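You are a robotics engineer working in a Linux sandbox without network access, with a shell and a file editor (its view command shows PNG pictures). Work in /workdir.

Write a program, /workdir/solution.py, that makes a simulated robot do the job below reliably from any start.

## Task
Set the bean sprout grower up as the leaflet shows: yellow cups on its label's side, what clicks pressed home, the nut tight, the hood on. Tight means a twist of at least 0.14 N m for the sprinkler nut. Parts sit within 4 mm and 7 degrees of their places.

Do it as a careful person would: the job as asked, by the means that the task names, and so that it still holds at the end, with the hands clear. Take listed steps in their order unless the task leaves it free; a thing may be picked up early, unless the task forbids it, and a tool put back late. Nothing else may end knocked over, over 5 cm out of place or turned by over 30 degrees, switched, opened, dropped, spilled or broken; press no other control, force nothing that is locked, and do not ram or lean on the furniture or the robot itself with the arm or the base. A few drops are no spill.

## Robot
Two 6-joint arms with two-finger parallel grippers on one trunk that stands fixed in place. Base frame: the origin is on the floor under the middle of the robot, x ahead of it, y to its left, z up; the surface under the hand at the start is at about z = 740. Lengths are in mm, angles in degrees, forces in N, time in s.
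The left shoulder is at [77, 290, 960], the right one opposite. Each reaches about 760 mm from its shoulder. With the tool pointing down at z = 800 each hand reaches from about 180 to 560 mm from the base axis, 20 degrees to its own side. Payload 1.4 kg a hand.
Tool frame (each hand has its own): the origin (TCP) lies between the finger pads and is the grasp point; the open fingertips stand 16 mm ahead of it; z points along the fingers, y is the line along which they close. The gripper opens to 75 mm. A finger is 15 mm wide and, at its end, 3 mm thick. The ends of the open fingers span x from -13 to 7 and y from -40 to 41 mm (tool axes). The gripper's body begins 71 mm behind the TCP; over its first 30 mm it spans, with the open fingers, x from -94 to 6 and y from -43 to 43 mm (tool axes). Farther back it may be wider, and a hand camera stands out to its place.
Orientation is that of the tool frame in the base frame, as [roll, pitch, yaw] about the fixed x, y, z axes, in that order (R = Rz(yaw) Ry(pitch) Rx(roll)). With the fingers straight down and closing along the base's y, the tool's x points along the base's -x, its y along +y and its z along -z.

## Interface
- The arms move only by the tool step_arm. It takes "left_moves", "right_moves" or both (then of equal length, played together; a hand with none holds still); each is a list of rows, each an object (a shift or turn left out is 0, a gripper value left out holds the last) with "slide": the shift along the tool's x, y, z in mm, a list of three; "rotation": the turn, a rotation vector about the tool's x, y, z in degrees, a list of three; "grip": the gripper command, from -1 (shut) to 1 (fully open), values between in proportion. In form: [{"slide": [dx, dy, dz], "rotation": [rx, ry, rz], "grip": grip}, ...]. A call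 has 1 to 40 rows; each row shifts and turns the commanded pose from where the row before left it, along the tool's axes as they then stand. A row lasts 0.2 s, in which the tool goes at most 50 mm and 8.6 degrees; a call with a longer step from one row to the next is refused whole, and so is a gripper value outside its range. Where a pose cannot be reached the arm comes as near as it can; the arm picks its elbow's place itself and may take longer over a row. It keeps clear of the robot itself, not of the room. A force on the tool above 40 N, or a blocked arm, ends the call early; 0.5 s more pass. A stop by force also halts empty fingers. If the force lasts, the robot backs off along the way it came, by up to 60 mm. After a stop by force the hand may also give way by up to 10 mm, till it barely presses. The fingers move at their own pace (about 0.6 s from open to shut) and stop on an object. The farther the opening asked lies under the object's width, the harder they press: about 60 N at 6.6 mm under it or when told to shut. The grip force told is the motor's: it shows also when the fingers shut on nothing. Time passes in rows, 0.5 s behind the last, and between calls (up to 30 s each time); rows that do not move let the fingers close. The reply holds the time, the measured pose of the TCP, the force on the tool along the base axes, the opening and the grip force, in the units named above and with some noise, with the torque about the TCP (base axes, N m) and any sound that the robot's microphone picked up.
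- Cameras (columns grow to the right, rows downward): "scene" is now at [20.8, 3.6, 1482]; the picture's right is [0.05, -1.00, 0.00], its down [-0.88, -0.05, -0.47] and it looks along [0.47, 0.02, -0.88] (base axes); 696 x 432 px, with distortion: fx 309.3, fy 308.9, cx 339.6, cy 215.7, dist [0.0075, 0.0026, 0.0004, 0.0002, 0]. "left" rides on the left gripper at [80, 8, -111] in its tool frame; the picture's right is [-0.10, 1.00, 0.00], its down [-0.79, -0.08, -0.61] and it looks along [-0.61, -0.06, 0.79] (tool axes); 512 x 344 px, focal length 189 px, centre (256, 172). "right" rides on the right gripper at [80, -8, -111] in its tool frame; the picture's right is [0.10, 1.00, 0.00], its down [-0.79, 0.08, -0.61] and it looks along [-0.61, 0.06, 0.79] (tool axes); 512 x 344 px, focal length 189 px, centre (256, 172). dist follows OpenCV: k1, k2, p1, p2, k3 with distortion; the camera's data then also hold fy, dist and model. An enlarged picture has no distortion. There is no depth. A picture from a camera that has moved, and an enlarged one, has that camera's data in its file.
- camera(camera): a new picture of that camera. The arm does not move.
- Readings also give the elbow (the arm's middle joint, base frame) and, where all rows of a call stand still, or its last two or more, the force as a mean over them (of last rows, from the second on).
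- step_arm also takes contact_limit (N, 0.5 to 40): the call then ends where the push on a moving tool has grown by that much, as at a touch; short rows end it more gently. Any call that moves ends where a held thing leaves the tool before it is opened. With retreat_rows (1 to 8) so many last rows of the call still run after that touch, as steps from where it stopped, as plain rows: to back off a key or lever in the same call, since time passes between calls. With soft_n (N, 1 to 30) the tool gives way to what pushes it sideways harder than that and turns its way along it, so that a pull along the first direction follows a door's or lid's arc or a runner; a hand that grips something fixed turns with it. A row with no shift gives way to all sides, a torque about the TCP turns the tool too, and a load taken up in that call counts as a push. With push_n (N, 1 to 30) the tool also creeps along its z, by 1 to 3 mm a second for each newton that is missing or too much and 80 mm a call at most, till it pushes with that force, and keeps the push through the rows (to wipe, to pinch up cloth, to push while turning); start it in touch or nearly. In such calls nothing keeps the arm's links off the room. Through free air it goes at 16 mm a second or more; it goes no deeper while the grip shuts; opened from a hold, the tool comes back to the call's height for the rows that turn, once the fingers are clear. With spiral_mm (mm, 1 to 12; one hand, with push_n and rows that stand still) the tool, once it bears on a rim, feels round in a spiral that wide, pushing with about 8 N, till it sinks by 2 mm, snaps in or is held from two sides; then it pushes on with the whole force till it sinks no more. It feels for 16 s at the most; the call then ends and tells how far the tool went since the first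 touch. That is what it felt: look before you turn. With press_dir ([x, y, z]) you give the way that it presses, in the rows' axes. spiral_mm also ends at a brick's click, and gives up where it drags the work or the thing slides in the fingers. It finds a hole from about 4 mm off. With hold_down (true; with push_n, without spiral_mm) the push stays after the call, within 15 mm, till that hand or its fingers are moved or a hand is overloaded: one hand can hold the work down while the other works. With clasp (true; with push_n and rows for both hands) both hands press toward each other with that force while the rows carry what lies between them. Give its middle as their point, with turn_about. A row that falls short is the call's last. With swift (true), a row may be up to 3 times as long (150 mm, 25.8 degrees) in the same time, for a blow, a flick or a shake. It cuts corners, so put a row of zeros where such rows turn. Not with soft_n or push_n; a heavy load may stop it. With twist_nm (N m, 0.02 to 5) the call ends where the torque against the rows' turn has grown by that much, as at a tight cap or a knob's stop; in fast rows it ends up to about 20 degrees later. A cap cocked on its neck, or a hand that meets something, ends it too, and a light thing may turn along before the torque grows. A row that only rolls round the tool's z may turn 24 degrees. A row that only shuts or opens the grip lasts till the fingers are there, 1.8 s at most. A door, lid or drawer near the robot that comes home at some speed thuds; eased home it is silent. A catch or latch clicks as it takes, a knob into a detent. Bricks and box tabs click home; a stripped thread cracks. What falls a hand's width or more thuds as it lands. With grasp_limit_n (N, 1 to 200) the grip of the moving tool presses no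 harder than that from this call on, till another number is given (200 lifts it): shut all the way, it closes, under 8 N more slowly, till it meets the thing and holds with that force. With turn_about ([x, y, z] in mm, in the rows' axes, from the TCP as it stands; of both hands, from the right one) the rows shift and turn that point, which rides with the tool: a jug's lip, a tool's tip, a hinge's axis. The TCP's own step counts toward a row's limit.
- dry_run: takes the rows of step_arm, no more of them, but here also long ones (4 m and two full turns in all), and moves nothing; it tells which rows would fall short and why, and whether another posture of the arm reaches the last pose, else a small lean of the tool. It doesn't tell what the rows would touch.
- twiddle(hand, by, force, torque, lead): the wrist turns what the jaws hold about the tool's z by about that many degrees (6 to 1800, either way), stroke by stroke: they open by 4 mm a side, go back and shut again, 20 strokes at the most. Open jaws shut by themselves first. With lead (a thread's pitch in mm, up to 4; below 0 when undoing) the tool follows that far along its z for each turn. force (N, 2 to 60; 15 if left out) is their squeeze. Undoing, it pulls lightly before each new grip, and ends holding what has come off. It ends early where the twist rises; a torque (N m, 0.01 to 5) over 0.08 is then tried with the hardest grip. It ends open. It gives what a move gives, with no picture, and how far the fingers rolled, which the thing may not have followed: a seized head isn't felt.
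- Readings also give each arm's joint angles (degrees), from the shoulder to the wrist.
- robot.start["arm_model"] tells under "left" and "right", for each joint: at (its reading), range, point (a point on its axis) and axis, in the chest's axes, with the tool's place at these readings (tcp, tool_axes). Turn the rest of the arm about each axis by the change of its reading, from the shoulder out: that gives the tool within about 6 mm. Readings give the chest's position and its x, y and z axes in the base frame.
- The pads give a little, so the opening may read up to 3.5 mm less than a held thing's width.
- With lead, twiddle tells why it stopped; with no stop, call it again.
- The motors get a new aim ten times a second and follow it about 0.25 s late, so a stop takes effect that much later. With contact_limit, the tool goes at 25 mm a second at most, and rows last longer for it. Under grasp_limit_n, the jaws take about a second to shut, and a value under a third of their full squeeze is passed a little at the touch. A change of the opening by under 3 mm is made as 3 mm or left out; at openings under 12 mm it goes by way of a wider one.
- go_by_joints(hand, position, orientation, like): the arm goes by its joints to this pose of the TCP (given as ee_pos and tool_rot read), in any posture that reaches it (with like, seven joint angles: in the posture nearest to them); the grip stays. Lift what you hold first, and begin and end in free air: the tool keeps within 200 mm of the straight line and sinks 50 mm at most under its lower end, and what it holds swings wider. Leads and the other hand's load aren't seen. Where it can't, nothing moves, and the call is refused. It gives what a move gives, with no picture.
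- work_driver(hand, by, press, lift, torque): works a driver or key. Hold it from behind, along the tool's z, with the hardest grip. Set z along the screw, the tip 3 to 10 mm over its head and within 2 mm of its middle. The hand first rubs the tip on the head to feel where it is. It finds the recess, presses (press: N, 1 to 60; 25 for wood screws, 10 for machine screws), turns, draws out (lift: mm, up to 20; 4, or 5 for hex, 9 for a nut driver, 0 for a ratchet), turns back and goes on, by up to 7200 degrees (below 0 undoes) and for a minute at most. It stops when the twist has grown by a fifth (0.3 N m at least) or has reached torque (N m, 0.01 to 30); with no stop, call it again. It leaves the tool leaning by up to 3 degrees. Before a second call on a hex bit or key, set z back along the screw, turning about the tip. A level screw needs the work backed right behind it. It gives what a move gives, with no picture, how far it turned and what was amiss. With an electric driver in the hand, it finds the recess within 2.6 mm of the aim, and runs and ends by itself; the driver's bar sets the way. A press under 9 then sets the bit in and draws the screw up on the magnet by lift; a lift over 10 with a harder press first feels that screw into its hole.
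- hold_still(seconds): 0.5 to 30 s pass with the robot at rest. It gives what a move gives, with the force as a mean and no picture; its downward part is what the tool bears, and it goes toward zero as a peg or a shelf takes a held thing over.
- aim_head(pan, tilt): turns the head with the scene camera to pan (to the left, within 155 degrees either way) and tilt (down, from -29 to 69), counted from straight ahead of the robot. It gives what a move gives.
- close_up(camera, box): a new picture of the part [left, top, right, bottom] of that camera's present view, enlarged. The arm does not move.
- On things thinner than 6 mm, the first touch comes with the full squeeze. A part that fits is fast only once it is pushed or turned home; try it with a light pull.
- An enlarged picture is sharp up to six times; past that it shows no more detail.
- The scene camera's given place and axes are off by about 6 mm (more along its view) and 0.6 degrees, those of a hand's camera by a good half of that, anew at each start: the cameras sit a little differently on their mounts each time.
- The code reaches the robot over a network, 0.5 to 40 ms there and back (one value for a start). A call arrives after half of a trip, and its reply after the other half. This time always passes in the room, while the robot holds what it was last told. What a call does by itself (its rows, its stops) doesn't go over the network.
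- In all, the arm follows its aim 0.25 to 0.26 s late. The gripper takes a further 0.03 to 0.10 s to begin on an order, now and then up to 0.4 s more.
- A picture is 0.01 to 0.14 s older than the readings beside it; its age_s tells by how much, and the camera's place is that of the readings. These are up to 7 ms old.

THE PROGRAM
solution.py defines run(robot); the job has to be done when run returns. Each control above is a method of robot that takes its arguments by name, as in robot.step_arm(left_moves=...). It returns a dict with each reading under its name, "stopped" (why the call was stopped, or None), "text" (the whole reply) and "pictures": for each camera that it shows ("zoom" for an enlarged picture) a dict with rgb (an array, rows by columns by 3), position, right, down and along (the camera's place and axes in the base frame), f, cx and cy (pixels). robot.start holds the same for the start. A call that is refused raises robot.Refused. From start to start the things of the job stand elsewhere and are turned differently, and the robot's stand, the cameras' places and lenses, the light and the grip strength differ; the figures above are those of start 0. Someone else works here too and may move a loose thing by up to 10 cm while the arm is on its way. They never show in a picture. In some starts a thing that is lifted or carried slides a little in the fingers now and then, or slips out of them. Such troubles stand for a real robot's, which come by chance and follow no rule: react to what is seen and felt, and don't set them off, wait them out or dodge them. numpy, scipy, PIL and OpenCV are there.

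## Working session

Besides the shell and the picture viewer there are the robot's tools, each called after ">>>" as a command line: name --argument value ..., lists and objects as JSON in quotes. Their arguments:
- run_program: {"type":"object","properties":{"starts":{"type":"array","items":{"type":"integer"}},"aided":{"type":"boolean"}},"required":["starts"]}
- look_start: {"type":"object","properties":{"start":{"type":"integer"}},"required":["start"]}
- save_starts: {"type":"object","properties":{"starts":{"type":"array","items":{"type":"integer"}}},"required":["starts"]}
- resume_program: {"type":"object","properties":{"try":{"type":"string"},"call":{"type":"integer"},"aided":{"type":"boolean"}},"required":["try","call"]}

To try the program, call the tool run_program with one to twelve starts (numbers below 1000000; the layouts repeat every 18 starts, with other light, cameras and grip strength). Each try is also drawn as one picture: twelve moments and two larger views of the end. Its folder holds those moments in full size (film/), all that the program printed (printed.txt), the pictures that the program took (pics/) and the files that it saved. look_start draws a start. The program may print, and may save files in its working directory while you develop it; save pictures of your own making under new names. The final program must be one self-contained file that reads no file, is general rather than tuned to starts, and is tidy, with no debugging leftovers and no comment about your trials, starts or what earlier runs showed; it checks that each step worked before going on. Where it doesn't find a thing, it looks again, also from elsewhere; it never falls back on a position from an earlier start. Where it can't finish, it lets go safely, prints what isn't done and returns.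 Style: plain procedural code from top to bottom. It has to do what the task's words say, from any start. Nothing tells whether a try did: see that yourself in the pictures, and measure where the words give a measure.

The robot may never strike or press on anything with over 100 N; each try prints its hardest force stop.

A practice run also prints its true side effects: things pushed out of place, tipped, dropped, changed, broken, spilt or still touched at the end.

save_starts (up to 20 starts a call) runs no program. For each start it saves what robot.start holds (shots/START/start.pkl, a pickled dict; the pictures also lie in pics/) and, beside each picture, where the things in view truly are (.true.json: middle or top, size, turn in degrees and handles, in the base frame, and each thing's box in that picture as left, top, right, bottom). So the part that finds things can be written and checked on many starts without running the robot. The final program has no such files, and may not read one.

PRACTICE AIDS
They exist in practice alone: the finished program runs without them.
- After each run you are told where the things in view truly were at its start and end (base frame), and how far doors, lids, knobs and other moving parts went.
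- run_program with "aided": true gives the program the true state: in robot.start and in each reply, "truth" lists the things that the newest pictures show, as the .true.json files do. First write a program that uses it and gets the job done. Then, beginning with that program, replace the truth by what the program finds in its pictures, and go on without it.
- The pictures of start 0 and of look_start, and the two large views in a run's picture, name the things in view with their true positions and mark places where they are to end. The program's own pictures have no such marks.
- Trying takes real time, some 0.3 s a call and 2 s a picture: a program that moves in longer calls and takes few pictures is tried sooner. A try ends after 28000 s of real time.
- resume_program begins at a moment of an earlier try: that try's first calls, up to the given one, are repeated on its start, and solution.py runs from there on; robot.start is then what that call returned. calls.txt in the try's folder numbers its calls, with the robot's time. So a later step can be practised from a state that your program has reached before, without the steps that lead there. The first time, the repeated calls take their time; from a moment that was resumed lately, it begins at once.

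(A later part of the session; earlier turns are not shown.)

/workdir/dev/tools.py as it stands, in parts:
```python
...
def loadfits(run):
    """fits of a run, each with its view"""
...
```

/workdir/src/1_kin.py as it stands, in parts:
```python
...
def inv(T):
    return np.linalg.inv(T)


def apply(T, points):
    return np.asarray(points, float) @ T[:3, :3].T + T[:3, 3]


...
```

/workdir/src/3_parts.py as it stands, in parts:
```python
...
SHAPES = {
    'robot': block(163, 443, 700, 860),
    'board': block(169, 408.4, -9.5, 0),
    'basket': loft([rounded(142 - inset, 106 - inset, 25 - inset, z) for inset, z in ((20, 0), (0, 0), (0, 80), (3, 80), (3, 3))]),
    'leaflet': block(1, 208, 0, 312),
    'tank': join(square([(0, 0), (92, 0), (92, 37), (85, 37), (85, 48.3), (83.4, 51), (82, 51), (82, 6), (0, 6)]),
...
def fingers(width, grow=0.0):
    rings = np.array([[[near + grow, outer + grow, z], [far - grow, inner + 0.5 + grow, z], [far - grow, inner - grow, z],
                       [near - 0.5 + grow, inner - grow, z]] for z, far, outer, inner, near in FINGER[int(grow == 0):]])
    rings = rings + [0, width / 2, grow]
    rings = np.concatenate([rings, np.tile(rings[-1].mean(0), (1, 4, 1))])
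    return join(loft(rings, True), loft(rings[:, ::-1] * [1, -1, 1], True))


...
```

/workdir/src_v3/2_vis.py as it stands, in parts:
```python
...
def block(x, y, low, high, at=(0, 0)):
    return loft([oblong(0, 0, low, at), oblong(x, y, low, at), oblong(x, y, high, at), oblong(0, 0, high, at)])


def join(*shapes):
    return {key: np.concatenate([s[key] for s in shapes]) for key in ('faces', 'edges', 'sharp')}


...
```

```bash
cd /workdir; cat dev/x4.py dev/x5.py dev/x6.py dev/sub.py dev/tr.sh dev/sh.sh dev/plan.py; ls runs | tail -30
```

```text
for k in list(STEPS):
    if 'cup' in k or 'weight' in k or 'cap' in k: del STEPS[k]
LIMIT = 1000
def shove(arm, F):
    J = rates(arm, apply(tool(arm), PADS))
    wind = np.degrees(np.degrees(np.asarray(F, float) @ J[:3]) / 1000 / STIFFNESS)
    aim = DEV['q0'] + arm['sag'] + wind + np.clip(4 * wind, -arm['band'], arm['band'])
    send(arm, list(np.linspace(arm['aim'], aim, 3)[1:]) + [aim], pressing=True)
def probe(arm):
    DEV['strokes'] = n = DEV.get('strokes', 0) + 1
    ways = {3: ('x', [1, 0, 0]), 5: ('y', [0, 1, 0]), 7: ('up', [0, 0, 1]), 9: ('xup', [-1, 0, 1])}
    if n not in ways or popped(): return False
    DEV['q0'], p0 = arm['q'].copy(), apply(tool(arm), PADS)
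    for f in (1, 2, 3, 4, 6, 8, 10, 13, 16, 20):
        shove(arm, f * np.array(ways[n][1]))
        note('PROBE', ways[n][0], f, apply(tool(arm), PADS) - p0, DEV['reply'][arm['hand'] + '_wrist_force'], HEARD[-1:])
        if popped(): break
    shove(arm, [0, 0, 0])
    hand_view(arm, outline(THINGS['cross']), 20)
    note('PROBED', apply(tool(arm), PADS) - p0, true_lean())
    return True

def shove(arm, F):
    J = rates(arm, apply(tool(arm), PADS))
    wind = np.degrees(np.degrees(np.asarray(F, float) @ J[:3]) / 1000 / STIFFNESS)
    aim = DEV['q0'] + arm['sag'] + wind + np.clip(4 * wind, -arm['band'], arm['band'])
    send(arm, list(np.linspace(arm['aim'], aim, 3)[1:]) + [aim], pressing=True)
def measure(arm, tag):
    riser, tank, deck = named('riser')[0], THINGS['tank'], named('deck')[0]
    view = hand_view(arm, np.vstack([outline(riser), outline(deck)]), 5)
    near = hand_view(arm, outline(riser)[8:], 10)
    T, s1, _ = locate(view, SHAPES['tank'], [tank['pose']], 12, [4, 4, 4, 2, 2, 2], screens(arm, tank))
    fix = T @ inv(tank['pose'])
    D, s3, _ = locate(view, SHAPES['deck'], [fix @ deck['pose']], 5, [2, 2, 2, 1, 1, 1], screens(arm, deck))
    R, s2, _ = locate(near, SHAPES['riser'], [fix @ riser['pose'], tool(arm) @ inv(DEV['grip'])], 8, [0.3, 0.3, 3, 3, 3, 1], screens(arm, riser))
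    rel, drel = inv(T) @ R, inv(T) @ D
    r = DEV['reply']
    note(tag, HEARD[-1:], 'F', r[arm['hand'] + '_wrist_force'], 'moved', apply(tool(arm), PADS) - DEV['p0'], 'riser', rel[:3, 3], 'lean', np.degrees(rel[:2, 2]), 'deck', drel[:3, 3], np.degrees(drel[:2, 2]), '%.2f %.2f' % (s1, s2),
         [(t['centre'], t['tilt']) for t in DEV.get('truth', []) if t['name'] in ('riser pipe', 'water pump')])
def run(robot):
    begin_log(robot); done = {}
    resume(robot, done)
    arm, riser = ARMS['left'], named('riser')[0]
    grip = DEV['grip'] = choose_grip(arm, riser, riser['pose'], 10)[1]
    travel(arm, riser['pose'] @ grip @ frame([0, 0, -40]), 32)
    sight_grower(arm, outline(THINGS['tank']))
    settle(arm, riser['pose'] @ grip @ frame([0, 0, -3]))
    sight_grower(arm, outline(THINGS['tank']))
    settle(arm, riser['pose'] @ grip, 1)
    DEV['p0'] = apply(tool(arm), PADS)
    measure(arm, 'open')
    set_fingers(arm, 0, 50)
    press(arm, 0)
    for name, way in (('+x', [1, 0, 0]), ('-x', [-1, 0, 0]), ('+y', [0, 1, 0]), ('up', [0, 0, 1]), ('+x', [1, 0, 0]), ('up', [0, 0, 1])):
        DEV['q0'], DEV['p0'] = arm['q'].copy(), apply(tool(arm), PADS)
        measure(arm, 'start')
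        for f in (2, 4, 6, 8, 10, 13):
            shove(arm, f * np.array(way))
            measure(arm, '%s %d' % (name, f))
            if popped() or np.linalg.norm(apply(tool(arm), PADS) - DEV['p0']) > 9: break
        shove(arm, [0, 0, 0]); measure(arm, 'back')
        if popped():
            set_fingers(arm, 30); measure(arm, 'released')
            set_fingers(arm, 0, 50); press(arm, 0)
            for f in (3, 6, 10, 15, 20, 25):
                press(arm, f); measure(arm, 'press %d' % f)
                if not popped(): break
            press(arm, 0); measure(arm, 'eased')
        set_fingers(arm, 30); measure(arm, 'released')
        set_fingers(arm, 0, 50); press(arm, 0)

def shove(arm, F):
    J = rates(arm, apply(tool(arm), PADS))
    wind = np.degrees(np.degrees(np.asarray(F, float) @ J[:3]) / 1000 / STIFFNESS)
    aim = DEV['q0'] + arm['sag'] + wind + np.clip(4 * wind, -arm['band'], arm['band'])
    send(arm, list(np.linspace(arm['aim'], aim, 3)[1:]) + [aim], pressing=True)
def state(arm, tag):
    hand_view(arm, outline(THINGS['tank']), 5)
    note('STATE', tag, HEARD[-1:], DEV['reply'][arm['hand'] + '_wrist_force'], arm['width'], arm['squeeze'], [(t['name'][-4:], t['centre'], t['tilt'], t['yaw']) for t in DEV.get('truth', []) if t['name'] in ('riser pipe', 'water pump', 'sprinkler nut')])
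def run(robot):
    begin_log(robot); done = {}
    resume(robot, done)
    arm, lean, first, length = choose_stroke()
    park_others(arm)
    start = grip_pose('nut', first - 18, lean)
    travel(arm, frame(THINGS['nut']['pose'][:3, 3]) @ start @ frame([0, 0, -40]), NUT_OPEN)
    sight_grower(arm, outline(THINGS['tank']))
    straight(arm, frame(THINGS['nut']['pose'][:3, 3] + 4 * UP) @ start)
    for S in (6, 4, 6, 3, 10):
        gap = look_at_nut(arm); state(arm, 'gap %.2f' % gap)
        yaw = grip_nut(arm, lean, first, S); state(arm, 'gripped %d' % S)
        swing(arm, lean, yaw, first - length, 7, 1.2, rest=0, free=False, push=2)
        note('stroke by', yaw - first + length, arm['twist'])
        send(arm, [arm['aim']] * 3); state(arm, 'turned')
        set_fingers(arm, NUT_OPEN)
        swing(arm, lean, first - length, first - 18, 7, 3)
    look_at_nut(arm); yaw = grip_nut(arm, lean, first, 25)
    DEV['q0'] = arm['q'].copy()
    for f in (4, 6, 8, 10):
        if not popped(): shove(arm, [f, 0, 0]); state(arm, 'shove %d' % f)
    shove(arm, [0, 0, 0]); state(arm, 'back')
    def release(): 
        set_fingers(arm, NUT_OPEN); order(arm, 'hold_still', seconds=2); state(arm, 'released')
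    def pressing(S, most=20):
        look_at_nut(arm); grip_nut(arm, lean, first, S)
        for f in (3, 6, 10, 15, 20, 25, 30):
            if popped() and f <= most: press(arm, f); state(arm, 'press %d' % f)
        press(arm, 0); release()
    release()
    if popped(): pressing(15)
    for lift in (3, 6, 10):
        if popped():
            look_at_nut(arm); grip_nut(arm, lean, first, 15)
            straight(arm, shifted(tool(arm), lift * UP), 3, free=False); state(arm, 'lifted %d' % lift)
            release()
        if popped(): pressing(25)
    for k in range(4):
        if popped():
            look_at_nut(arm); yaw = grip_nut(arm, lean, first, 15)
            swing(arm, lean, yaw, yaw - 40, 3, 1.2, free=False, push=8); state(arm, 'turned')
            release()
            swing(arm, lean, yaw - 40, first - 18, 7, 3)
def sub(path,a,b,n=1):
    s=open(path).read(); assert a in s,(path,a); open(path,'w').write(s.replace(a,b) if n==0 else s.replace(a,b,n))
def swap(path,name,new):
    """replace a top-level def"""
    import re
    s=open(path).read(); m=re.search(r'^def %s\(.*?(?=^\S|\Z)'%name,s,re.S|re.M)
    m=re.search(r'^def %s\([^\n]*\n(?:(?:[ \t][^\n]*)?\n)*'%name,s,re.M); assert m,name
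    open(path,'w').write(s[:m.start()]+(new.strip('\n')+'\n\n\n' if new.strip() else '')+s[m.end():])
#!/bin/sh
# tr.sh run pattern-from [lines] : compact trace
f=$(ls -d runs/$1*)/trace.txt
awk -v p="$2" 'index($0,p){on=1} on' $f | grep -v -E "${X:-chi |travel |\] miss |\] line |\] press |checkpoint}" | sed -E 's/ +/ /g; s/\[ /[/g; s/np.float64//g' | cut -c1-${W:-170} | head -${3:-40}
#!/bin/sh
# sh.sh run from to [width]
awk -v a=$2 -v b=$3 '{n=substr($1,2)+0; if(n>=a&&n<=b) print}' runs/$1/trace.txt | grep -v -E "${X:-chi |travel |\] line }" | sed -E 's/ +/ /g; s/\[ /[/g' | cut -c1-${4:-170}
# offline planning test: python3 dev/plan.py [pSEED] [v] layouts...
import sys,time
sys.path.insert(0,'/workdir/dev')
for f in ('1_kin','2_vis','3_parts','4_arm','5_look','6_survey','7_job'): exec(open('/workdir/src/%s.py'%f).read())
from layouts import layout,K
np.set_printoptions(precision=1,suppress=True,linewidth=200)
VERB='v' in sys.argv; DEV={}; OUT=[]
SEED=[int(a[1:]) for a in sys.argv[1:] if a[0]=='p']
def note(*a):
    if VERB and a[0] in ('grip','move','strokes') or a[0]=='travel' and float(a[-1].split()[-1])>8: print('    ',*a)
def glide(arm,path,rest=2,width=None,free=True,push=0):
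    arm['q']=path[-1]
    if width is not None: arm['width']=width
def sample(view,image,points): return np.ones(points.shape[:-1]),None
def painted(view,c): return None
def set_fingers(arm,w,s=200): arm['width']=w
def press(*a): pass
def forget(thing):
    T=thing['pose']
    if tilt(T)<30: thing['pose']=levelled(T,T[2,3]+3)
    thing['pose']=shifted(thing['pose'],(( BOARD if (np.abs(apply(inv(THINGS['board']['pose']),T[:3,3])[:2])<[170,410]).all() else TABLE)+2-outline(thing)[:,2].min())*UP)
    OUT.append('RESTAGE %s->%s t%.0f'%(thing['name'],centre(thing)[:2].round(),tilt(thing['pose'])))
def take(arm,thing,grip):
    part=PARTS[thing['kind']]; width=min(part['width']+SPARE,75); T=thing['pose']
    park_others(arm); travel(arm,T@grip@frame([0,0,-40]),width); straight(arm,T@grip)
    arm['held'],arm['grip'],arm['taken'],arm['width']=thing,grip,tool(arm),part['width']
    straight(arm,shifted(tool(arm),(part['free']+8)*UP)); return True
def build(s,rng=None):
    THINGS.clear(); L=layout(s); SCENE['lens']=None
    add('robot',frame()); add('table',frame([500,0,TABLE]))
    B=[t for t in L if t['name']=='riser pipe'][0]['centre']; B=np.array([B[0]-30,B[1]-362,749])
    add('board',frame(B)); add('basket',frame([B[0]+220,B[1]+550,740]));add('leaflet',frame([B[0]+LEAF[0],B[1]+LEAF[1],740],turn(1,29.5)))
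    SCENE['tank']=frame(B+[60,0,0]); add('tank',SCENE['tank'])['fitted']=True
    for t in L:
        if t['name'] in K:
            n=K[t['name']]; k=n.split()[-1]; c=np.array(t['centre']); R=turn(2,t['yaw'])
            if t['tilt']:
                d=c[:2]-B[:2]; e=np.abs(d)-[170,410]; a=(0 if d[0]>0 else 180) if e[0]>e[1] else (90 if d[1]>0 else -90)
                if t['tilt']>60: a=t['yaw']
                R=turn(2,a)@turn(1,t['tilt'])@turn(2,t['yaw'])
            th=add(n,frame(c,R)@frame([0,0,-half_height(k)]))
            if k=='riser': add('holder',levelled(th['pose'],BOARD))
            if k=='cross': add('peg',levelled(th['pose'],BOARD))
    for h in SIDE:
        q=inverse(h,tool_pose([315,110*SIDE[h],975],0,0))[0]
        ARMS[h]=dict(hand=h,q=q,aim=q,width=75,held=None,grip=None,astray=False,tried=[],sag=np.zeros(6),bias=np.zeros(9) if rng is None else rng.normal(size=9)*[.6,.6,.6,1.5,1.5,2.5,2,2,2],mount=frame([80,8*SIDE[h],-111]))
LEAF=(200,0)
def job(s,rng=None):
    build(s,rng); done={'tank':THINGS['tank']}; OUT.clear()
    for step,(name,base,at) in STEPS.items():
        kind=name.split()[-1]; rise=HOOD_RISE if kind=='hood' else PARTS[kind]['entry']+22
        for k in range(4):
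          try:
            loose=[t for t in named(name) if not t['fitted']]; seat=done[base]['pose']@frame(at)
            cost,grip,yaw,arm,thing=share_out(loose,[done[b]['pose']@frame(a) for o,(p_,b,a) in STEPS.items() if p_==name and o not in done])
            if not np.isfinite(cost): restage(loose); continue
            if cost>400: OUT.append('%s cost %.0f'%(step,cost))
            take(arm,thing,grip); seat=seat@frame(R=turn(2,yaw))
            travel(arm,seat@frame([0,0,rise])@grip,margin=30 if kind=='hood' else 22); straight(arm,seat@grip); let_go(arm)
            thing.update(pose=done[base]['pose']@frame(at),fitted=True); done[step]=thing
            if kind=='nut':
                a,lean,first,length=choose_stroke(); ys=np.arange(first-length,first,3)
                q=joints(a,frame(thing['pose'][:3,3])@grip_pose('nut',ys,lean+0*ys))[0]
                OUT.append('stroke %s lean %d len %d q3min %.0f'%(a['hand'],lean,length,q[:,2].min()))
            break
          except Trouble as e:
            OUT.append('%s TROUBLE %s'%(step,e)); break
        if step not in done: OUT.append('FAILED '+step); break
    print(s,'; '.join(OUT),flush=True)
if __name__=='__main__':
  for s in [int(a) for a in sys.argv[1:] if a.isdigit()] or range(18):
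    job(s,np.random.default_rng(SEED[0]*100+s) if SEED else None)
037_start6
037_start9
038_start4
039_start9
040_start20
040_start21
040_start22
040_start24
040_start26
040_start28
040_start30
040_start31
040_start32
040_start33
040_start34
040_start35
041_start37
041_start39
041_start41
041_start42
041_start43
041_start44
041_start46
041_start47
041_start48
041_start51
041_start52
041_start53
042_start44
043_start44
```

```bash
cd /workdir; for r in runs/040_*; do echo $r; grep -E "=====|\] centre" $r/trace.txt | awk '/=====/{s=$0; sub(/.*===== /,"",s); next} {x=$0; sub(/.*centre /,"",x); printf "%s: %s | ", s, x}' | sed -E 's/ +/ /g; s/(far|near) (left|right) //g' | cut -c1-700; echo; done; ls runs/040_start22
```

```text
runs/040_start20
deck: [ 0.25 -0.36 1.41] | cup: [-0.28 -0.27 -0.53] | cup: [0.97 0.1 0.34] | cup: [ 0.04 -0.16 0.04] | cup: [ 0.4 -0.58 -0.02] | 

runs/040_start21
deck: [ 0.13 -0.25 2.21] | cup: [ 2.09 0.87 -0.37] | cup: [ 0.77 -0.16 0.07] | cup: [ 2.09 -1.17 5.16] | cup: [-0.01 -0.98 5.54] | cup: [ 1.83 1.87 -0.27] | cup: [2.05 0.32 0.47] | cup: [ 1.43 -0.15 1.09] | cup: [ 1.4 -0.15 -0.29] | cup: [ 2.08 -0.27 0.26] | cup: [ 2.36 -0.25 0.42] | 

runs/040_start22
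deck: [-0.41 -0.02 1.87] | cup: [ 1.14 -0.79 0.01] | cup: [ 0.46 0.04 -0.78] | cup: [-1.1 0.35 -0.34] | cup: [-0.1 0.22 -0.04] | 

runs/040_start24
deck: [-0.58 -1.07 1.49] | cup: [0.75 2.18 0.82] | cup: [1.5 1.23 0.42] | cup: [0.84 0.86 0.45] | cup: [ 0.49 -2.9 1.06] | cup: [ 2.37 -1.03 3.4 ] | cup: [ 2.77 -0.04 3.26] | cup: [ 2.57 -0.31 -0.07] | cup: [0.33 0.66 0.22] | cup: [ 0.3 -2.51 0.84] | cup: [ 3.22 -4.08 -0.75] | cup: [ 1.33 -0.15 4.47] | 

runs/040_start26
deck: [-0.3 -0.31 1.51] | cup: [ 0.26 0.46 -0.33] | cup: [0.52 0.19 0.35] | cup: [-0.78 0.21 -0.25] | cup: [-0.93 1.45 -0.06] | cup: [0.75 0.44 0.12] | 

runs/040_start28
deck: [ 0.52 -1.17 1.44] | cup: [-0.44 -0.63 0.15] | cup: [2.8 0.86 1.33] | cup: [2.18 0.79 3.21] | cup: [1.1 2.25 6.27] | cup: [-1.44 0.65 0.39] | cup: [-0.78 0.22 0.33] | cup: [ 0.05 -0.23 0.38] | 

runs/040_start30
deck: [ 0.96 -1.59 1.31] | deck: [ 0.52 -1.03 2.08] | cup: [ 1.61 1.7 -0.54] | cup: [ 0.14 0.67 -0.45] | cup: [-0.68 0.16 -0.65] | cup: [-1.52 0.39 0.12] | cup: [ 0.79 -0.14 0.07] | cup: [0.55 0.72 0.3 ] | 

runs/040_start31
deck: [ 0.04 -1.27 1.51] | cup: [ 1.49 0.14 -0.73] | cup: [ 0.32 0.39 -0.64] | cup: [ 2.61 0.65 -0.29] | cup: [ 0.83 -0.8 1.41] | cup: [ 0.41 0.37 -0.07] | cup: [ 1.97 -0.19 0.3 ] | cup: [1.33 0.71 2.29] | cup: [ 2.05 -0.41 0.72] | 

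runs/040_start32
deck: [-0.19 0.09 1.27] | cup: [ 1.44 -0.2 -0.1 ] | cup: [ 0.11 -0.28 0.82] | cup: [-1.29 2.42 -0.3 ] | cup: [-0.86 0.25 6.05] | cup: [1.22 1.51 1.82] | cup: [0.66 0.19 0.9 ] | cup: [ 0.99 1.22 -0.16] | cup: [ 0.04 1.33 -0.45] | 

runs/040_start33
deck: [-0.45 -1.39 1.45] | deck: [-1.1 -1.03 2.31] | deck: [-0.33 -0.37 2.14] | cup: [ 1.26 -0.65 -0.12] | cup: [ 2.32 -1.04 0.64] | cup: [-0.04 -0.2 -0.08] | 

runs/040_start34
deck: [0.54 0.15 1.36] | cup: [ 0.59 -0.99 -0.51] | cup: [ 0.6 0.44 -0.11] | cup: [-0.9 -0.37 0.06] | cup: [ 1.81 -0.47 1.33] | cup: [3.55 3.08 0.6 ] | cup: [ 0.36 -0.86 0.9 ] | 

runs/040_start35
deck: [ 0.07 -0.71 1.54] | cup: [-0.77 0.19 0.52] | cup: [-0.57 0.6 -0.4 ] | cup: [ 1.2 -0.65 -0.27] | cup: [ 1.44 -0.18 0.18] | cup: [ 1.83 -0.2 0.17] | cup: [ 1.08 -1.61 0.31] | 

calls.txt
film
film.png
fits.pkl
pics
printed.txt
solution.py
state_0081_drain_cap.pkl
state_0109_pump.pkl
state_0134_deck.pkl
state_0174_riser.pkl
state_0205_far_left_cup.pkl
state_0230_far_right_cup.pkl
state_0255_near_left_cup.pkl
state_0286_near_right_cup.pkl
state_0321_far_left_weight.pkl
state_0345_far_right_weight.pkl
state_0368_near_left_weight.pkl
state_0414_near_right_weight.pkl
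state_0446_cross.pkl
state_0481_nuton.pkl
state_0650_nut.pkl
state_0682_hood.pkl
trace.txt
v001_board.jpg
v002_basket.jpg
v003_leaflet.jpg
v004_tank.jpg
v005_hood.jpg
v006_deck.jpg
v007_cup.jpg
v008_cup.jpg
v009_cup.jpg
v010_cup.jpg
v011_cross.jpg
v012_riser.jpg
v013_weight.jpg
v014_weight.jpg
v015_weight.jpg
v016_weight.jpg
v017_weight.jpg
v018_weight.jpg
v019_weight.jpg
v020_weight.jpg
v021_weight.jpg
v022_weight.jpg
v023_weight.jpg
v024_pump.jpg
v025_nut.jpg
v026_cap.jpg
v027_mount.jpg
v028_sight.jpg
v029_sight.jpg
v030_mount.jpg
v031_sight.jpg
v032_sight.jpg
v033_weight.jpg
v034_sight.jpg
v035_near.jpg
v036_load.jpg
v037_load.jpg
v038_load.jpg
v039_load.jpg
v040_sight.jpg
v041_sight.jpg
v042_load.jpg
v043_base.jpg
v044_sight.jpg
v045_placed.jpg
v046_sight.jpg
v047_near.jpg
v048_load.jpg
v049_load.jpg
v050_sight.jpg
v051_sight.jpg
v052_load.jpg
v053_base.jpg
v054_sight.jpg
v055_placed.jpg
v056_sight.jpg
v057_near.jpg
v058_load.jpg
v059_load.jpg
v060_sight.jpg
v061_sight.jpg
v062_load.jpg
v063_base.jpg
v064_sight.jpg
v065_load.jpg
v066_base.jpg
v067_sight.jpg
v068_placed.jpg
v069_sight.jpg
v070_near.jpg
v071_load.jpg
v072_load.jpg
v073_sight.jpg
v074_sight.jpg
v075_load.jpg
v076_base.jpg
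v077_sight.jpg
v078_placed.jpg
v079_sight.jpg
v080_near.jpg
v081_load.jpg
v082_load.jpg
v083_sight.jpg
v084_sight.jpg
v085_load.jpg
v086_base.jpg
v087_sight.jpg
v088_load.jpg
v089_base.jpg
v090_sight.jpg
v091_placed.jpg
v092_sight.jpg
v093_near.jpg
v094_load.jpg
v095_load.jpg
v096_load.jpg
v097_sight.jpg
v098_sight.jpg
v099_load.jpg
v100_base.jpg
v101_sight.jpg
v102_load.jpg
v103_base.jpg
v104_sight.jpg
v105_placed.jpg
v106_sight.jpg
v107_near.jpg
v108_load.jpg
v109_load.jpg
v110_sight.jpg
v111_sight.jpg
v112_load.jpg
v113_base.jpg
v114_sight.jpg
v115_load.jpg
v116_base.jpg
v117_sight.jpg
v118_placed.jpg
v119_sight.jpg
v120_near.jpg
v121_load.jpg
v122_load.jpg
v123_sight.jpg
v124_sight.jpg
v125_load.jpg
v126_base.jpg
v127_sight.jpg
v128_load.jpg
v129_base.jpg
v130_sight.jpg
v131_placed.jpg
v132_sight.jpg
v133_near.jpg
v134_load.jpg
v135_load.jpg
v136_sight.jpg
v137_sight.jpg
v138_load.jpg
v139_base.jpg
v140_sight.jpg
v141_placed.jpg
v142_sight.jpg
v143_near.jpg
v144_load.jpg
v145_load.jpg
v146_sight.jpg
v147_sight.jpg
v148_load.jpg
v149_base.jpg
v150_sight.jpg
v151_placed.jpg
v152_sight.jpg
v153_near.jpg
v154_load.jpg
v155_load.jpg
v156_sight.jpg
v157_sight.jpg
v158_load.jpg
v159_base.jpg
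v160_sight.jpg
v161_placed.jpg
v162_sight.jpg
v163_near.jpg
v164_load.jpg
v165_load.jpg
v166_sight.jpg
v167_sight.jpg
v168_load.jpg
v169_base.jpg
v170_sight.jpg
v171_load.jpg
v172_base.jpg
v173_sight.jpg
v174_placed.jpg
v175_sight.jpg
v176_near.jpg
v177_load.jpg
v178_load.jpg
v179_sight.jpg
v180_sight.jpg
v181_load.jpg
v182_base.jpg
v183_sight.jpg
v184_placed.jpg
v185_sight.jpg
v186_near.jpg
v187_load.jpg
v188_load.jpg
v189_sight.jpg
v190_sight.jpg
v191_load.jpg
v192_base.jpg
v193_sight.jpg
v194_load.jpg
v195_base.jpg
v196_sight.jpg
v197_placed.jpg
v198_sight.jpg
v199_nut.jpg
v200_cross.jpg
v201_nut.jpg
v202_cross.jpg
v203_nut.jpg
v204_cross.jpg
v205_nut.jpg
v206_cross.jpg
v207_nut.jpg
v208_cross.jpg
v209_nut.jpg
v210_cross.jpg
v211_nut.jpg
v212_cross.jpg
v213_nut.jpg
v214_cross.jpg
v215_nut.jpg
v216_cross.jpg
v217_nut.jpg
v218_cross.jpg
v219_nut.jpg
v220_cross.jpg
v221_nut.jpg
v222_cross.jpg
v223_nut.jpg
v224_cross.jpg
v225_nut.jpg
v226_cross.jpg
v227_nut.jpg
v228_cross.jpg
v229_nut.jpg
v230_cross.jpg
v231_sight.jpg
v232_nut.jpg
v233_cross.jpg
v234_sight.jpg
v235_nut.jpg
v236_cross.jpg
v237_sight.jpg
v238_nut.jpg
v239_cross.jpg
v240_sight.jpg
v241_near.jpg
v242_load.jpg
v243_scenetank.jpg
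v244_scenehood.jpg
v245_scenetank.jpg
v246_scenehood.jpg
v247_scenetank.jpg
v248_scenehood.jpg
v249_scenetank.jpg
v250_scenehood.jpg
v251_scenetank.jpg
v252_scenehood.jpg
v253_scenetank.jpg
v254_scenehood.jpg
v255_scenetank.jpg
v256_scenehood.jpg
v257_scenetank.jpg
v258_placed.jpg
```

```bash
cd /workdir; cat dev/env.py; sed -n 1,106p dev/tools.py | grep -n "def " ; grep -n "def loadfits" -A25 dev/*.py | head -60; grep -h SEEN runs/041_*/trace.txt | grep riser | cut -c1-140 | head -30
```

```text
import sys
for f in ('src/1_kin.py','src/2_vis.py','src/3_parts.py','dev/tools.py'):
    s=open('/workdir/'+f).read()
    if f.endswith('2_vis.py'): s=s.replace("    return points[keep], unit(step[keep])","    view['dbg']=index[keep],share[keep]\n    return points[keep], unit(step[keep])")
    exec(s)
4:def loadpic(path):
6:def loadlog(run):
14:def overlay(view,items,scale=2,gamma=1.0,blockers=None):
22:def sheet(ims,out,cols=2,labels=None):
30:def ray_z(view,uv,z,T=np.eye(4)):
33:def fit_dims(build,par,free,views,Ts,doubt,rounds=(6,5,4,3,3,2,2),blockers=None):
59:def fit_shared(build,par,free,views,group,Ts,doubt,rounds=(6,5,4,3,3,2,2),blockers=None,extra=None,sd0=1.5,priors=None,count=500):
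93:def loadfits(run):
105:def fitview(e):
dev/tools.py:93:def loadfits(run):
dev/tools.py-94-    """fits of a run, each with its view"""
dev/tools.py-95-    F=[];f=open(run+'/fits.pkl','rb')
dev/tools.py-96-    while True:
dev/tools.py-97-        try: F.append(pickle.load(f))
dev/tools.py-98-        except EOFError: break
dev/tools.py-99-    calls=[int(l.split()[0]) for l in open(run+'/calls.txt') if l.split() and l.split()[-1]=='close_up']
dev/tools.py-100-    files=sorted(glob.glob(run+'/pics/*_zoom.png'),key=lambda f:int(os.path.basename(f).split('_')[0]))
dev/tools.py-101-    m=dict(zip(calls[::-1],files[::-1]))
dev/tools.py-102-    for e in F:
dev/tools.py-103-        c=max(k for k in m if k<=e['call']); e['file']=m[c]
dev/tools.py-104-    return {e['n']:e for e in F}
dev/tools.py-105-def fitview(e):
dev/tools.py-106-    return make_view(loadpic(e['file']),e['pose'])
[233 369s] SEEN riser z0 along 4.18 across 0.81 up -2.13 tilt [-0.02 -0.1   0.01]
[233 369s] SEEN riser z44 along 4.15 across 0.88 up -2.13 tilt [-0.02 -0.1   0.01]
[144 253s] SEEN riser z0 along 3.55 across 0.09 up -2.47 tilt [ 0.13 -0.29 -0.27]
[144 253s] SEEN riser z44 along 3.31 across 0.02 up -2.47 tilt [ 0.13 -0.29 -0.27]
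[145 232s] SEEN riser z0 along 5.58 across -0.10 up -1.01 tilt [ 0.3  -1.02 -0.97]
[145 232s] SEEN riser z44 along 4.79 across -0.31 up -1.02 tilt [ 0.3  -1.02 -0.97]
[158 300s] SEEN riser z0 along 9.35 across 0.08 up 1.01 tilt [ 0.69 -5.7   0.1 ]
[158 300s] SEEN riser z44 along 4.95 across -0.04 up 0.77 tilt [ 0.69 -5.7   0.1 ]
[146 229s] SEEN riser z0 along 6.56 across -1.48 up -1.16 tilt [-0.25 -1.73 -1.03]
[146 229s] SEEN riser z44 along 5.24 across -1.22 up -1.19 tilt [-0.25 -1.73 -1.03]
[140 207s] SEEN riser z0 along 3.35 across -0.03 up -1.54 tilt [ 0.31 -0.95 -0.89]
[140 207s] SEEN riser z44 along 2.61 across -0.17 up -1.55 tilt [ 0.31 -0.95 -0.89]
[223 361s] SEEN riser z0 along 7.20 across 0.26 up -0.23 tilt [-0.15 -3.03  0.23]
[223 361s] SEEN riser z44 along 4.88 across 0.42 up -0.30 tilt [-0.15 -3.03  0.23]
[123 188s] SEEN riser z0 along 3.73 across -0.33 up -0.19 tilt [-0.68 -0.07  0.47]
[123 188s] SEEN riser z44 along 3.22 across -0.44 up -0.19 tilt [-0.68 -0.07  0.47]
[138 223s] SEEN riser z0 along 5.10 across 0.10 up -1.14 tilt [-0.19 -0.84  0.03]
[138 223s] SEEN riser z44 along 4.45 across 0.26 up -1.15 tilt [-0.19 -0.84  0.03]
[158 270s] SEEN riser z0 along 2.74 across 0.23 up -0.27 tilt [ 0.69 -0.29  0.88]
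[158 270s] SEEN riser z44 along 2.48 across -0.27 up -0.27 tilt [ 0.69 -0.29  0.88]
[210 338s] SEEN riser z0 along 5.69 across 0.44 up -1.21 tilt [ 0.45 -0.56 -0.29]
[210 338s] SEEN riser z44 along 5.19 across 0.22 up -1.21 tilt [ 0.45 -0.56 -0.29]
```

```bash
cd /workdir; sed -n 1,92p dev/tools.py; sed -n 1,40p dev/mont.py; grep -n -B14 "SEEN riser z0" runs/041_start41/trace.txt | cut -c1-200
```

```text
import json,glob,pickle,os,sys
from PIL import Image, ImageDraw
np.set_printoptions(precision=2,suppress=True,linewidth=200)
def loadpic(path):
    d=json.load(open(path[:-4]+'.json')); d['rgb']=np.array(Image.open(path).convert('RGB')); return d
def loadlog(run):
    L=pickle.load(open(run+'/log.pkl','rb'))
    files=sorted(f for f in glob.glob(run+'/pics/*.png') if not os.path.basename(f).startswith('000'))
    files.sort(key=lambda f:int(os.path.basename(f).split('_')[0]))
    ent=[e for e in L if e['name'] in('camera','close_up')]
    assert len(ent)==len(files),(len(ent),len(files))
    for e,f in zip(ent,files): e['file']=f
    return L,ent
def overlay(view,items,scale=2,gamma=1.0,blockers=None):
    rgb=(255*(view['rgb']/255.)**gamma).astype(np.uint8)
    im=cv2.resize(rgb,None,fx=scale,fy=scale,interpolation=cv2.INTER_CUBIC)
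    for shape,T in items:
        p,_=edge_points(view,shape,T,blockers,300)
        for u in (pixels(view,apply(inv(view['pose'])@T,p))+0.5)*scale-0.5:
            cv2.circle(im,tuple(np.round(u*16).astype(int)),10,(0,255,255),-1,cv2.LINE_AA,4)
    return im
def sheet(ims,out,cols=2,labels=None):
    W=max(i.shape[1] for i in ims);H=max(i.shape[0] for i in ims)
    m=Image.new('RGB',(W*cols,H*((len(ims)+cols-1)//cols)))
    for k,i in enumerate(ims):
        i=Image.fromarray(i)
        if labels: ImageDraw.Draw(i).text((2,2),str(labels[k]),fill=(255,0,255))
        m.paste(i,((k%cols)*W,(k//cols)*H))
    m.save(out)
def ray_z(view,uv,z,T=np.eye(4)):
    C=inv(T)@view['pose']; d=C[:3,:3]@np.r_[(np.array(uv)-view['centre'])/view['f'],1]
    return C[:3,3]+d*(z-C[2,3])/d[2]
def fit_dims(build,par,free,views,Ts,doubt,rounds=(6,5,4,3,3,2,2),blockers=None):
    par=dict(par)
    for span in rounds:
        S=build(**par);rows=[];off=[];wt=[]
        dS=[build(**{**par,k:par[k]+0.01}) for k in free]
        for i,v in enumerate(views):
            p,d=edge_points(v,S,Ts[i],blockers[i] if blockers else None,700);ix,sh=v['dbg']
            C=inv(v['pose'])@Ts[i];seen=apply(C,p);uv,n=edge_normals(v,seen,d@C[:3,:3].T)
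            o,w=find_edges(v,uv,n,span)
            pull=v['f']/seen[:,2:]*np.c_[n,-(n*seen[:,:2]).sum(1)/seen[:,2]]@C[:3,:3]
            J=np.zeros((len(p),len(free)+6*len(views)))
            for k,s in enumerate(dS):
                e=s['edges'][ix];J[:,k]=((e[:,0]+sh[:,None]*(e[:,1]-e[:,0])-p)/0.01*pull).sum(1)
            J[:,len(free)+6*i:len(free)+6*i+6]=np.c_[pull,np.radians(np.cross(p,pull))]
            rows.append(J);off.append(o);wt.append(w)
        J=np.concatenate(rows);o=np.concatenate(off);w0=np.concatenate(wt)
        P=np.diag(1/np.r_[np.full(len(free),1.5),np.tile(doubt,len(views))]**2);x=np.zeros(J.shape[1])
        for width in (.7*span,.4*span,.3*span):
            w=0.3*w0/(1+((o-J@x)/width)**2)**2;H=J.T@(w[:,None]*J)+P;x=np.linalg.solve(H,J.T@(w*o))
        for k,n in enumerate(free): par[n]+=x[k]
        for i in range(len(views)):
            s=x[len(free)+6*i:][:6];Ts[i]=Ts[i]@frame(s[:3],rotmat(s[3:]))
    sd=np.sqrt(np.diag(np.linalg.inv(H)))
    print(' '.join('%s=%.2f(%.2f)'%(n,par[n],sd[k]) for k,n in enumerate(free)),'score %.2f'%np.mean(w0*np.exp(-((o-J@x)/1.2)**2)))
    return par,Ts
CAM={h:frame([80,8*s,-111],Rotation.from_matrix([[-.0975*s,-.787,-.6092],[.9952,-.077*s,-.0597*s],[0,-.6122,.7907]]).as_matrix()) for h,s in SIDE.items()}
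def fit_shared(build,par,free,views,group,Ts,doubt,rounds=(6,5,4,3,3,2,2),blockers=None,extra=None,sd0=1.5,priors=None,count=500):
    """views[i] sees the shape build(**par,**extra[i]) at Ts[group[i]]"""
    par=dict(par);G=len(Ts);priors=priors or [T.copy() for T in Ts]
    for span in rounds:
        cache={};H=np.zeros((len(free)+6*G,)*2);data=[]
        for i,v in enumerate(views):
            ex=extra[i] if extra else {};key=str(ex);g=group[i]
            if key not in cache: cache[key]=build(**par,**ex),[build(**{**par,k:par[k]+0.002},**ex) for k in free]
            S,dS=cache[key]
            p,d=edge_points(v,S,Ts[g],blockers[i] if blockers else None,count);ix,sh=v['dbg']
            if len(p)<5: continue
            C=inv(v['pose'])@Ts[g];seen=apply(C,p);uv,n=edge_normals(v,seen,d@C[:3,:3].T)
            o,w=find_edges(v,uv,n,span)
            pull=v['f']/seen[:,2:]*np.c_[n,-(n*seen[:,:2]).sum(1)/seen[:,2]]@C[:3,:3]
            J=np.zeros((len(p),len(free)+6))
            for k,s in enumerate(dS):
                if len(s['edges'])!=len(S['edges']): continue
                e=s['edges'][ix];J[:,k]=((e[:,0]+sh[:,None]*(e[:,1]-e[:,0])-p)/0.002*pull).sum(1)
            J[:,len(free):]=np.c_[pull,np.radians(np.cross(p,pull))]
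            data.append((np.r_[np.arange(len(free)),len(free)+6*g+np.arange(6)],J,o,w))
        P=np.diag(1/np.r_[np.full(len(free),sd0),np.tile(doubt,G)]**2);x=np.zeros(len(P))
        back=np.r_[np.zeros(len(free)),np.concatenate([np.r_[(inv(T)@Q)[:3,3],rotvec((inv(T)@Q)[:3,:3])] for T,Q in zip(Ts,priors)])]
        for width in (.7*span,.4*span,.3*span):
            H=P.copy();b=P@back
            for ix,J,o,w0 in data:
                w=0.3*w0/(1+((o-J@x[ix])/width)**2)**2;H[np.ix_(ix,ix)]+=J.T@(w[:,None]*J);b[ix]+=J.T@(w*o)
            x=np.linalg.solve(H,b)
        for k,n in enumerate(free): par[n]+=x[k]
        for g in range(G):
            s=x[len(free)+6*g:][:6];Ts[g]=Ts[g]@frame(s[:3],rotmat(s[3:]))
    sd=np.sqrt(np.diag(np.linalg.inv(H)))
    sc=[np.mean(w0*np.exp(-((o-J@x[ix])/1.2)**2)) for ix,J,o,w0 in data]
    print(' '.join('%s=%.2f(%.2f)'%(n,par[n],sd[k]) for k,n in enumerate(free)),'score %.2f min %.2f'%(np.mean(sc),min(sc)))
    return par,Ts
import sys
from PIL import Image, ImageDraw
def mont(files, out, cols=2, scale=1.0):
    ims=[Image.open(f).convert('RGB') for f in files]
    W=int(max(i.width for i in ims)*scale);H=int(max(i.height for i in ims)*scale)
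    rows=(len(ims)+cols-1)//cols
    m=Image.new('RGB',(W*cols,H*rows))
    for k,i in enumerate(ims):
        i=i.resize((int(i.width*scale),int(i.height*scale)),Image.LANCZOS)
        ImageDraw.Draw(i).text((2,2),'/'.join(files[k].split('/')[-1:]),fill=(255,0,255))
        m.paste(i,((k%cols)*W,(k//cols)*H))
    m.save(out)
if __name__=='__main__':
    mont(sys.argv[4:],sys.argv[1],int(sys.argv[2]),float(sys.argv[3]))
161-[136 224s] REPLY step_arm stopped in row 5 (left hand): it sank and bears again, or is held from two sides; the commanded pose is now the measured one ['the left tool went since the first touch=[2
162-[137 224s] felt [ 5.95  0.32 -0.4 ] [ 0.59 -1.82  0.06] F [-1.9, 0.9, 2.7] w 14.6
163-[138 226s] down [ 4.72  0.54 -0.13] [ 0.3  -0.94  0.  ] F [-4.7, 2.4, 0.6] w 14.6
164-[139 227s] press 3 [478.82   3.53 844.49]
165-[140 228s] press 6 [478.64   4.01 844.02]
166-[141 230s] press 10 [478.15   4.9  843.05]
167-[142 231s] LAG [-34.65  43.59  78.9   30.96   0.76  -2.29] [-34.56  50.21  83.03  39.16   0.5   -1.92] ['t: 230.9', 'heard: snap'] [-1.4, 1.7, 18.0]
168-[142 231s] REPLY step_arm None ['heard=snap']
169-[142 231s] press 15 [477.     5.94 841.32]
170-[143 232s] eased [ 5.32  0.74 -1.72] [ 0.11 -0.95  0.19] F [0.2, -0.9, 1.0] w 14.6
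171-[144 232s] v065 sight 0.55 [-0.35  1.03  0.3 ] [-0.01 -0.28 -0.03] [2.65 2.54 2.63 0.47 0.49 0.71]
172-[144 232s] chi 0.8
173-[145 232s] v066 load 0.73 [-0.33 -0.06  0.12] [ 0.38 -0.4   0.86] [0.7  0.15 0.62 4.69 1.07 7.63] 14.6 54.1
174-[145 232s] v067 base 0.75 [ 0.65 -0.31 -0.42] [-0.11  0.04  0.1 ] [0.11 0.09 0.11 0.1  0.1  0.1 ]
175:[145 232s] SEEN riser z0 along 5.58 across -0.10 up -1.01 tilt [ 0.3  -1.02 -0.97]
```

```bash
cd /workdir; cat > dev/r2.py <<'E'
exec(open('dev/env.py').read())
def faces_of(things): return np.concatenate([np.zeros((0,3,3))]+[apply(T,SHAPES[k]['faces']) for k,T in things if k in SHAPES and k!='board'])
def hf(a): return apply(a['tool'], join(fingers(a['width'], 0.8), block(50, 52, -101, -58, (-42, 0)))['faces'])
V=[];B=[];P=[]
for run in sorted(glob.glob('runs/041_*')):
    F=loadfits(run)
    for n,e in F.items():
        if e['tag']=='placed' and 'riser' in e['things'] and 'deck' in e['things'] and e['things']['deck'][2] and not e['things']['riser'][2] and np.linalg.norm(e['things']['riser'][1][:2,3]-e['things']['deck'][1][:2,3])<12:
            print(run,n,e['file'],e['score'],e['f'],(inv(e['things']['deck'][1])@e['T'])[:3,3], np.linalg.norm(e['pose'][:3,3]-e['T'][:3,3]))
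E
python3 dev/r2.py; python3 dev/mont.py /tmp/m.png 3 1.0 runs/041_start41/v06[3-9]*.jpg runs/041_start41/v070*
```

```text
runs/041_start37 88 runs/041_start37/pics/273_zoom.png 0.7663983973080615 475.0 [  0.85   0.91 -14.69] 227.89360837784503
runs/041_start39 74 runs/041_start39/pics/176_zoom.png 0.6375851446683896 470.4 [ -0.13   0.41 -14.3 ] 223.9611015959946
runs/041_start41 69 runs/041_start41/pics/178_zoom.png 0.7657703396126375 428.3 [  1.26   0.63 -13.21] 217.93504811458962
runs/041_start42 70 runs/041_start42/pics/193_zoom.png 0.6627466855687011 378.5 [ -0.15  -0.08 -13.7 ] 199.08864167226628
runs/041_start43 68 runs/041_start43/pics/177_zoom.png 0.7311078150880995 422.8 [  0.15  -0.68 -14.02] 212.34053741731367
runs/041_start44 70 runs/041_start44/pics/171_zoom.png 0.7612054491166433 457.1 [ -0.1    0.34 -14.17] 220.35109682268504
runs/041_start46 92 runs/041_start46/pics/261_zoom.png 0.7296027897015107 403.7 [ -0.02  -0.58 -13.46] 207.14213630604164
runs/041_start47 67 runs/041_start47/pics/152_zoom.png 0.8063147446732333 436.9 [  0.19   0.26 -13.21] 219.86171646177684
runs/041_start48 65 runs/041_start48/pics/169_zoom.png 0.7947450314556115 450.7 [  0.51   0.04 -14.26] 223.9022659236313
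runs/041_start51 68 runs/041_start51/pics/193_zoom.png 0.7014287844307987 403.7 [  0.72  -0.36 -14.33] 206.8271207432834
runs/041_start53 83 runs/041_start53/pics/246_zoom.png 0.786397901142787 426.9 [  0.76  -0.19 -13.87] 214.96190446785045
```

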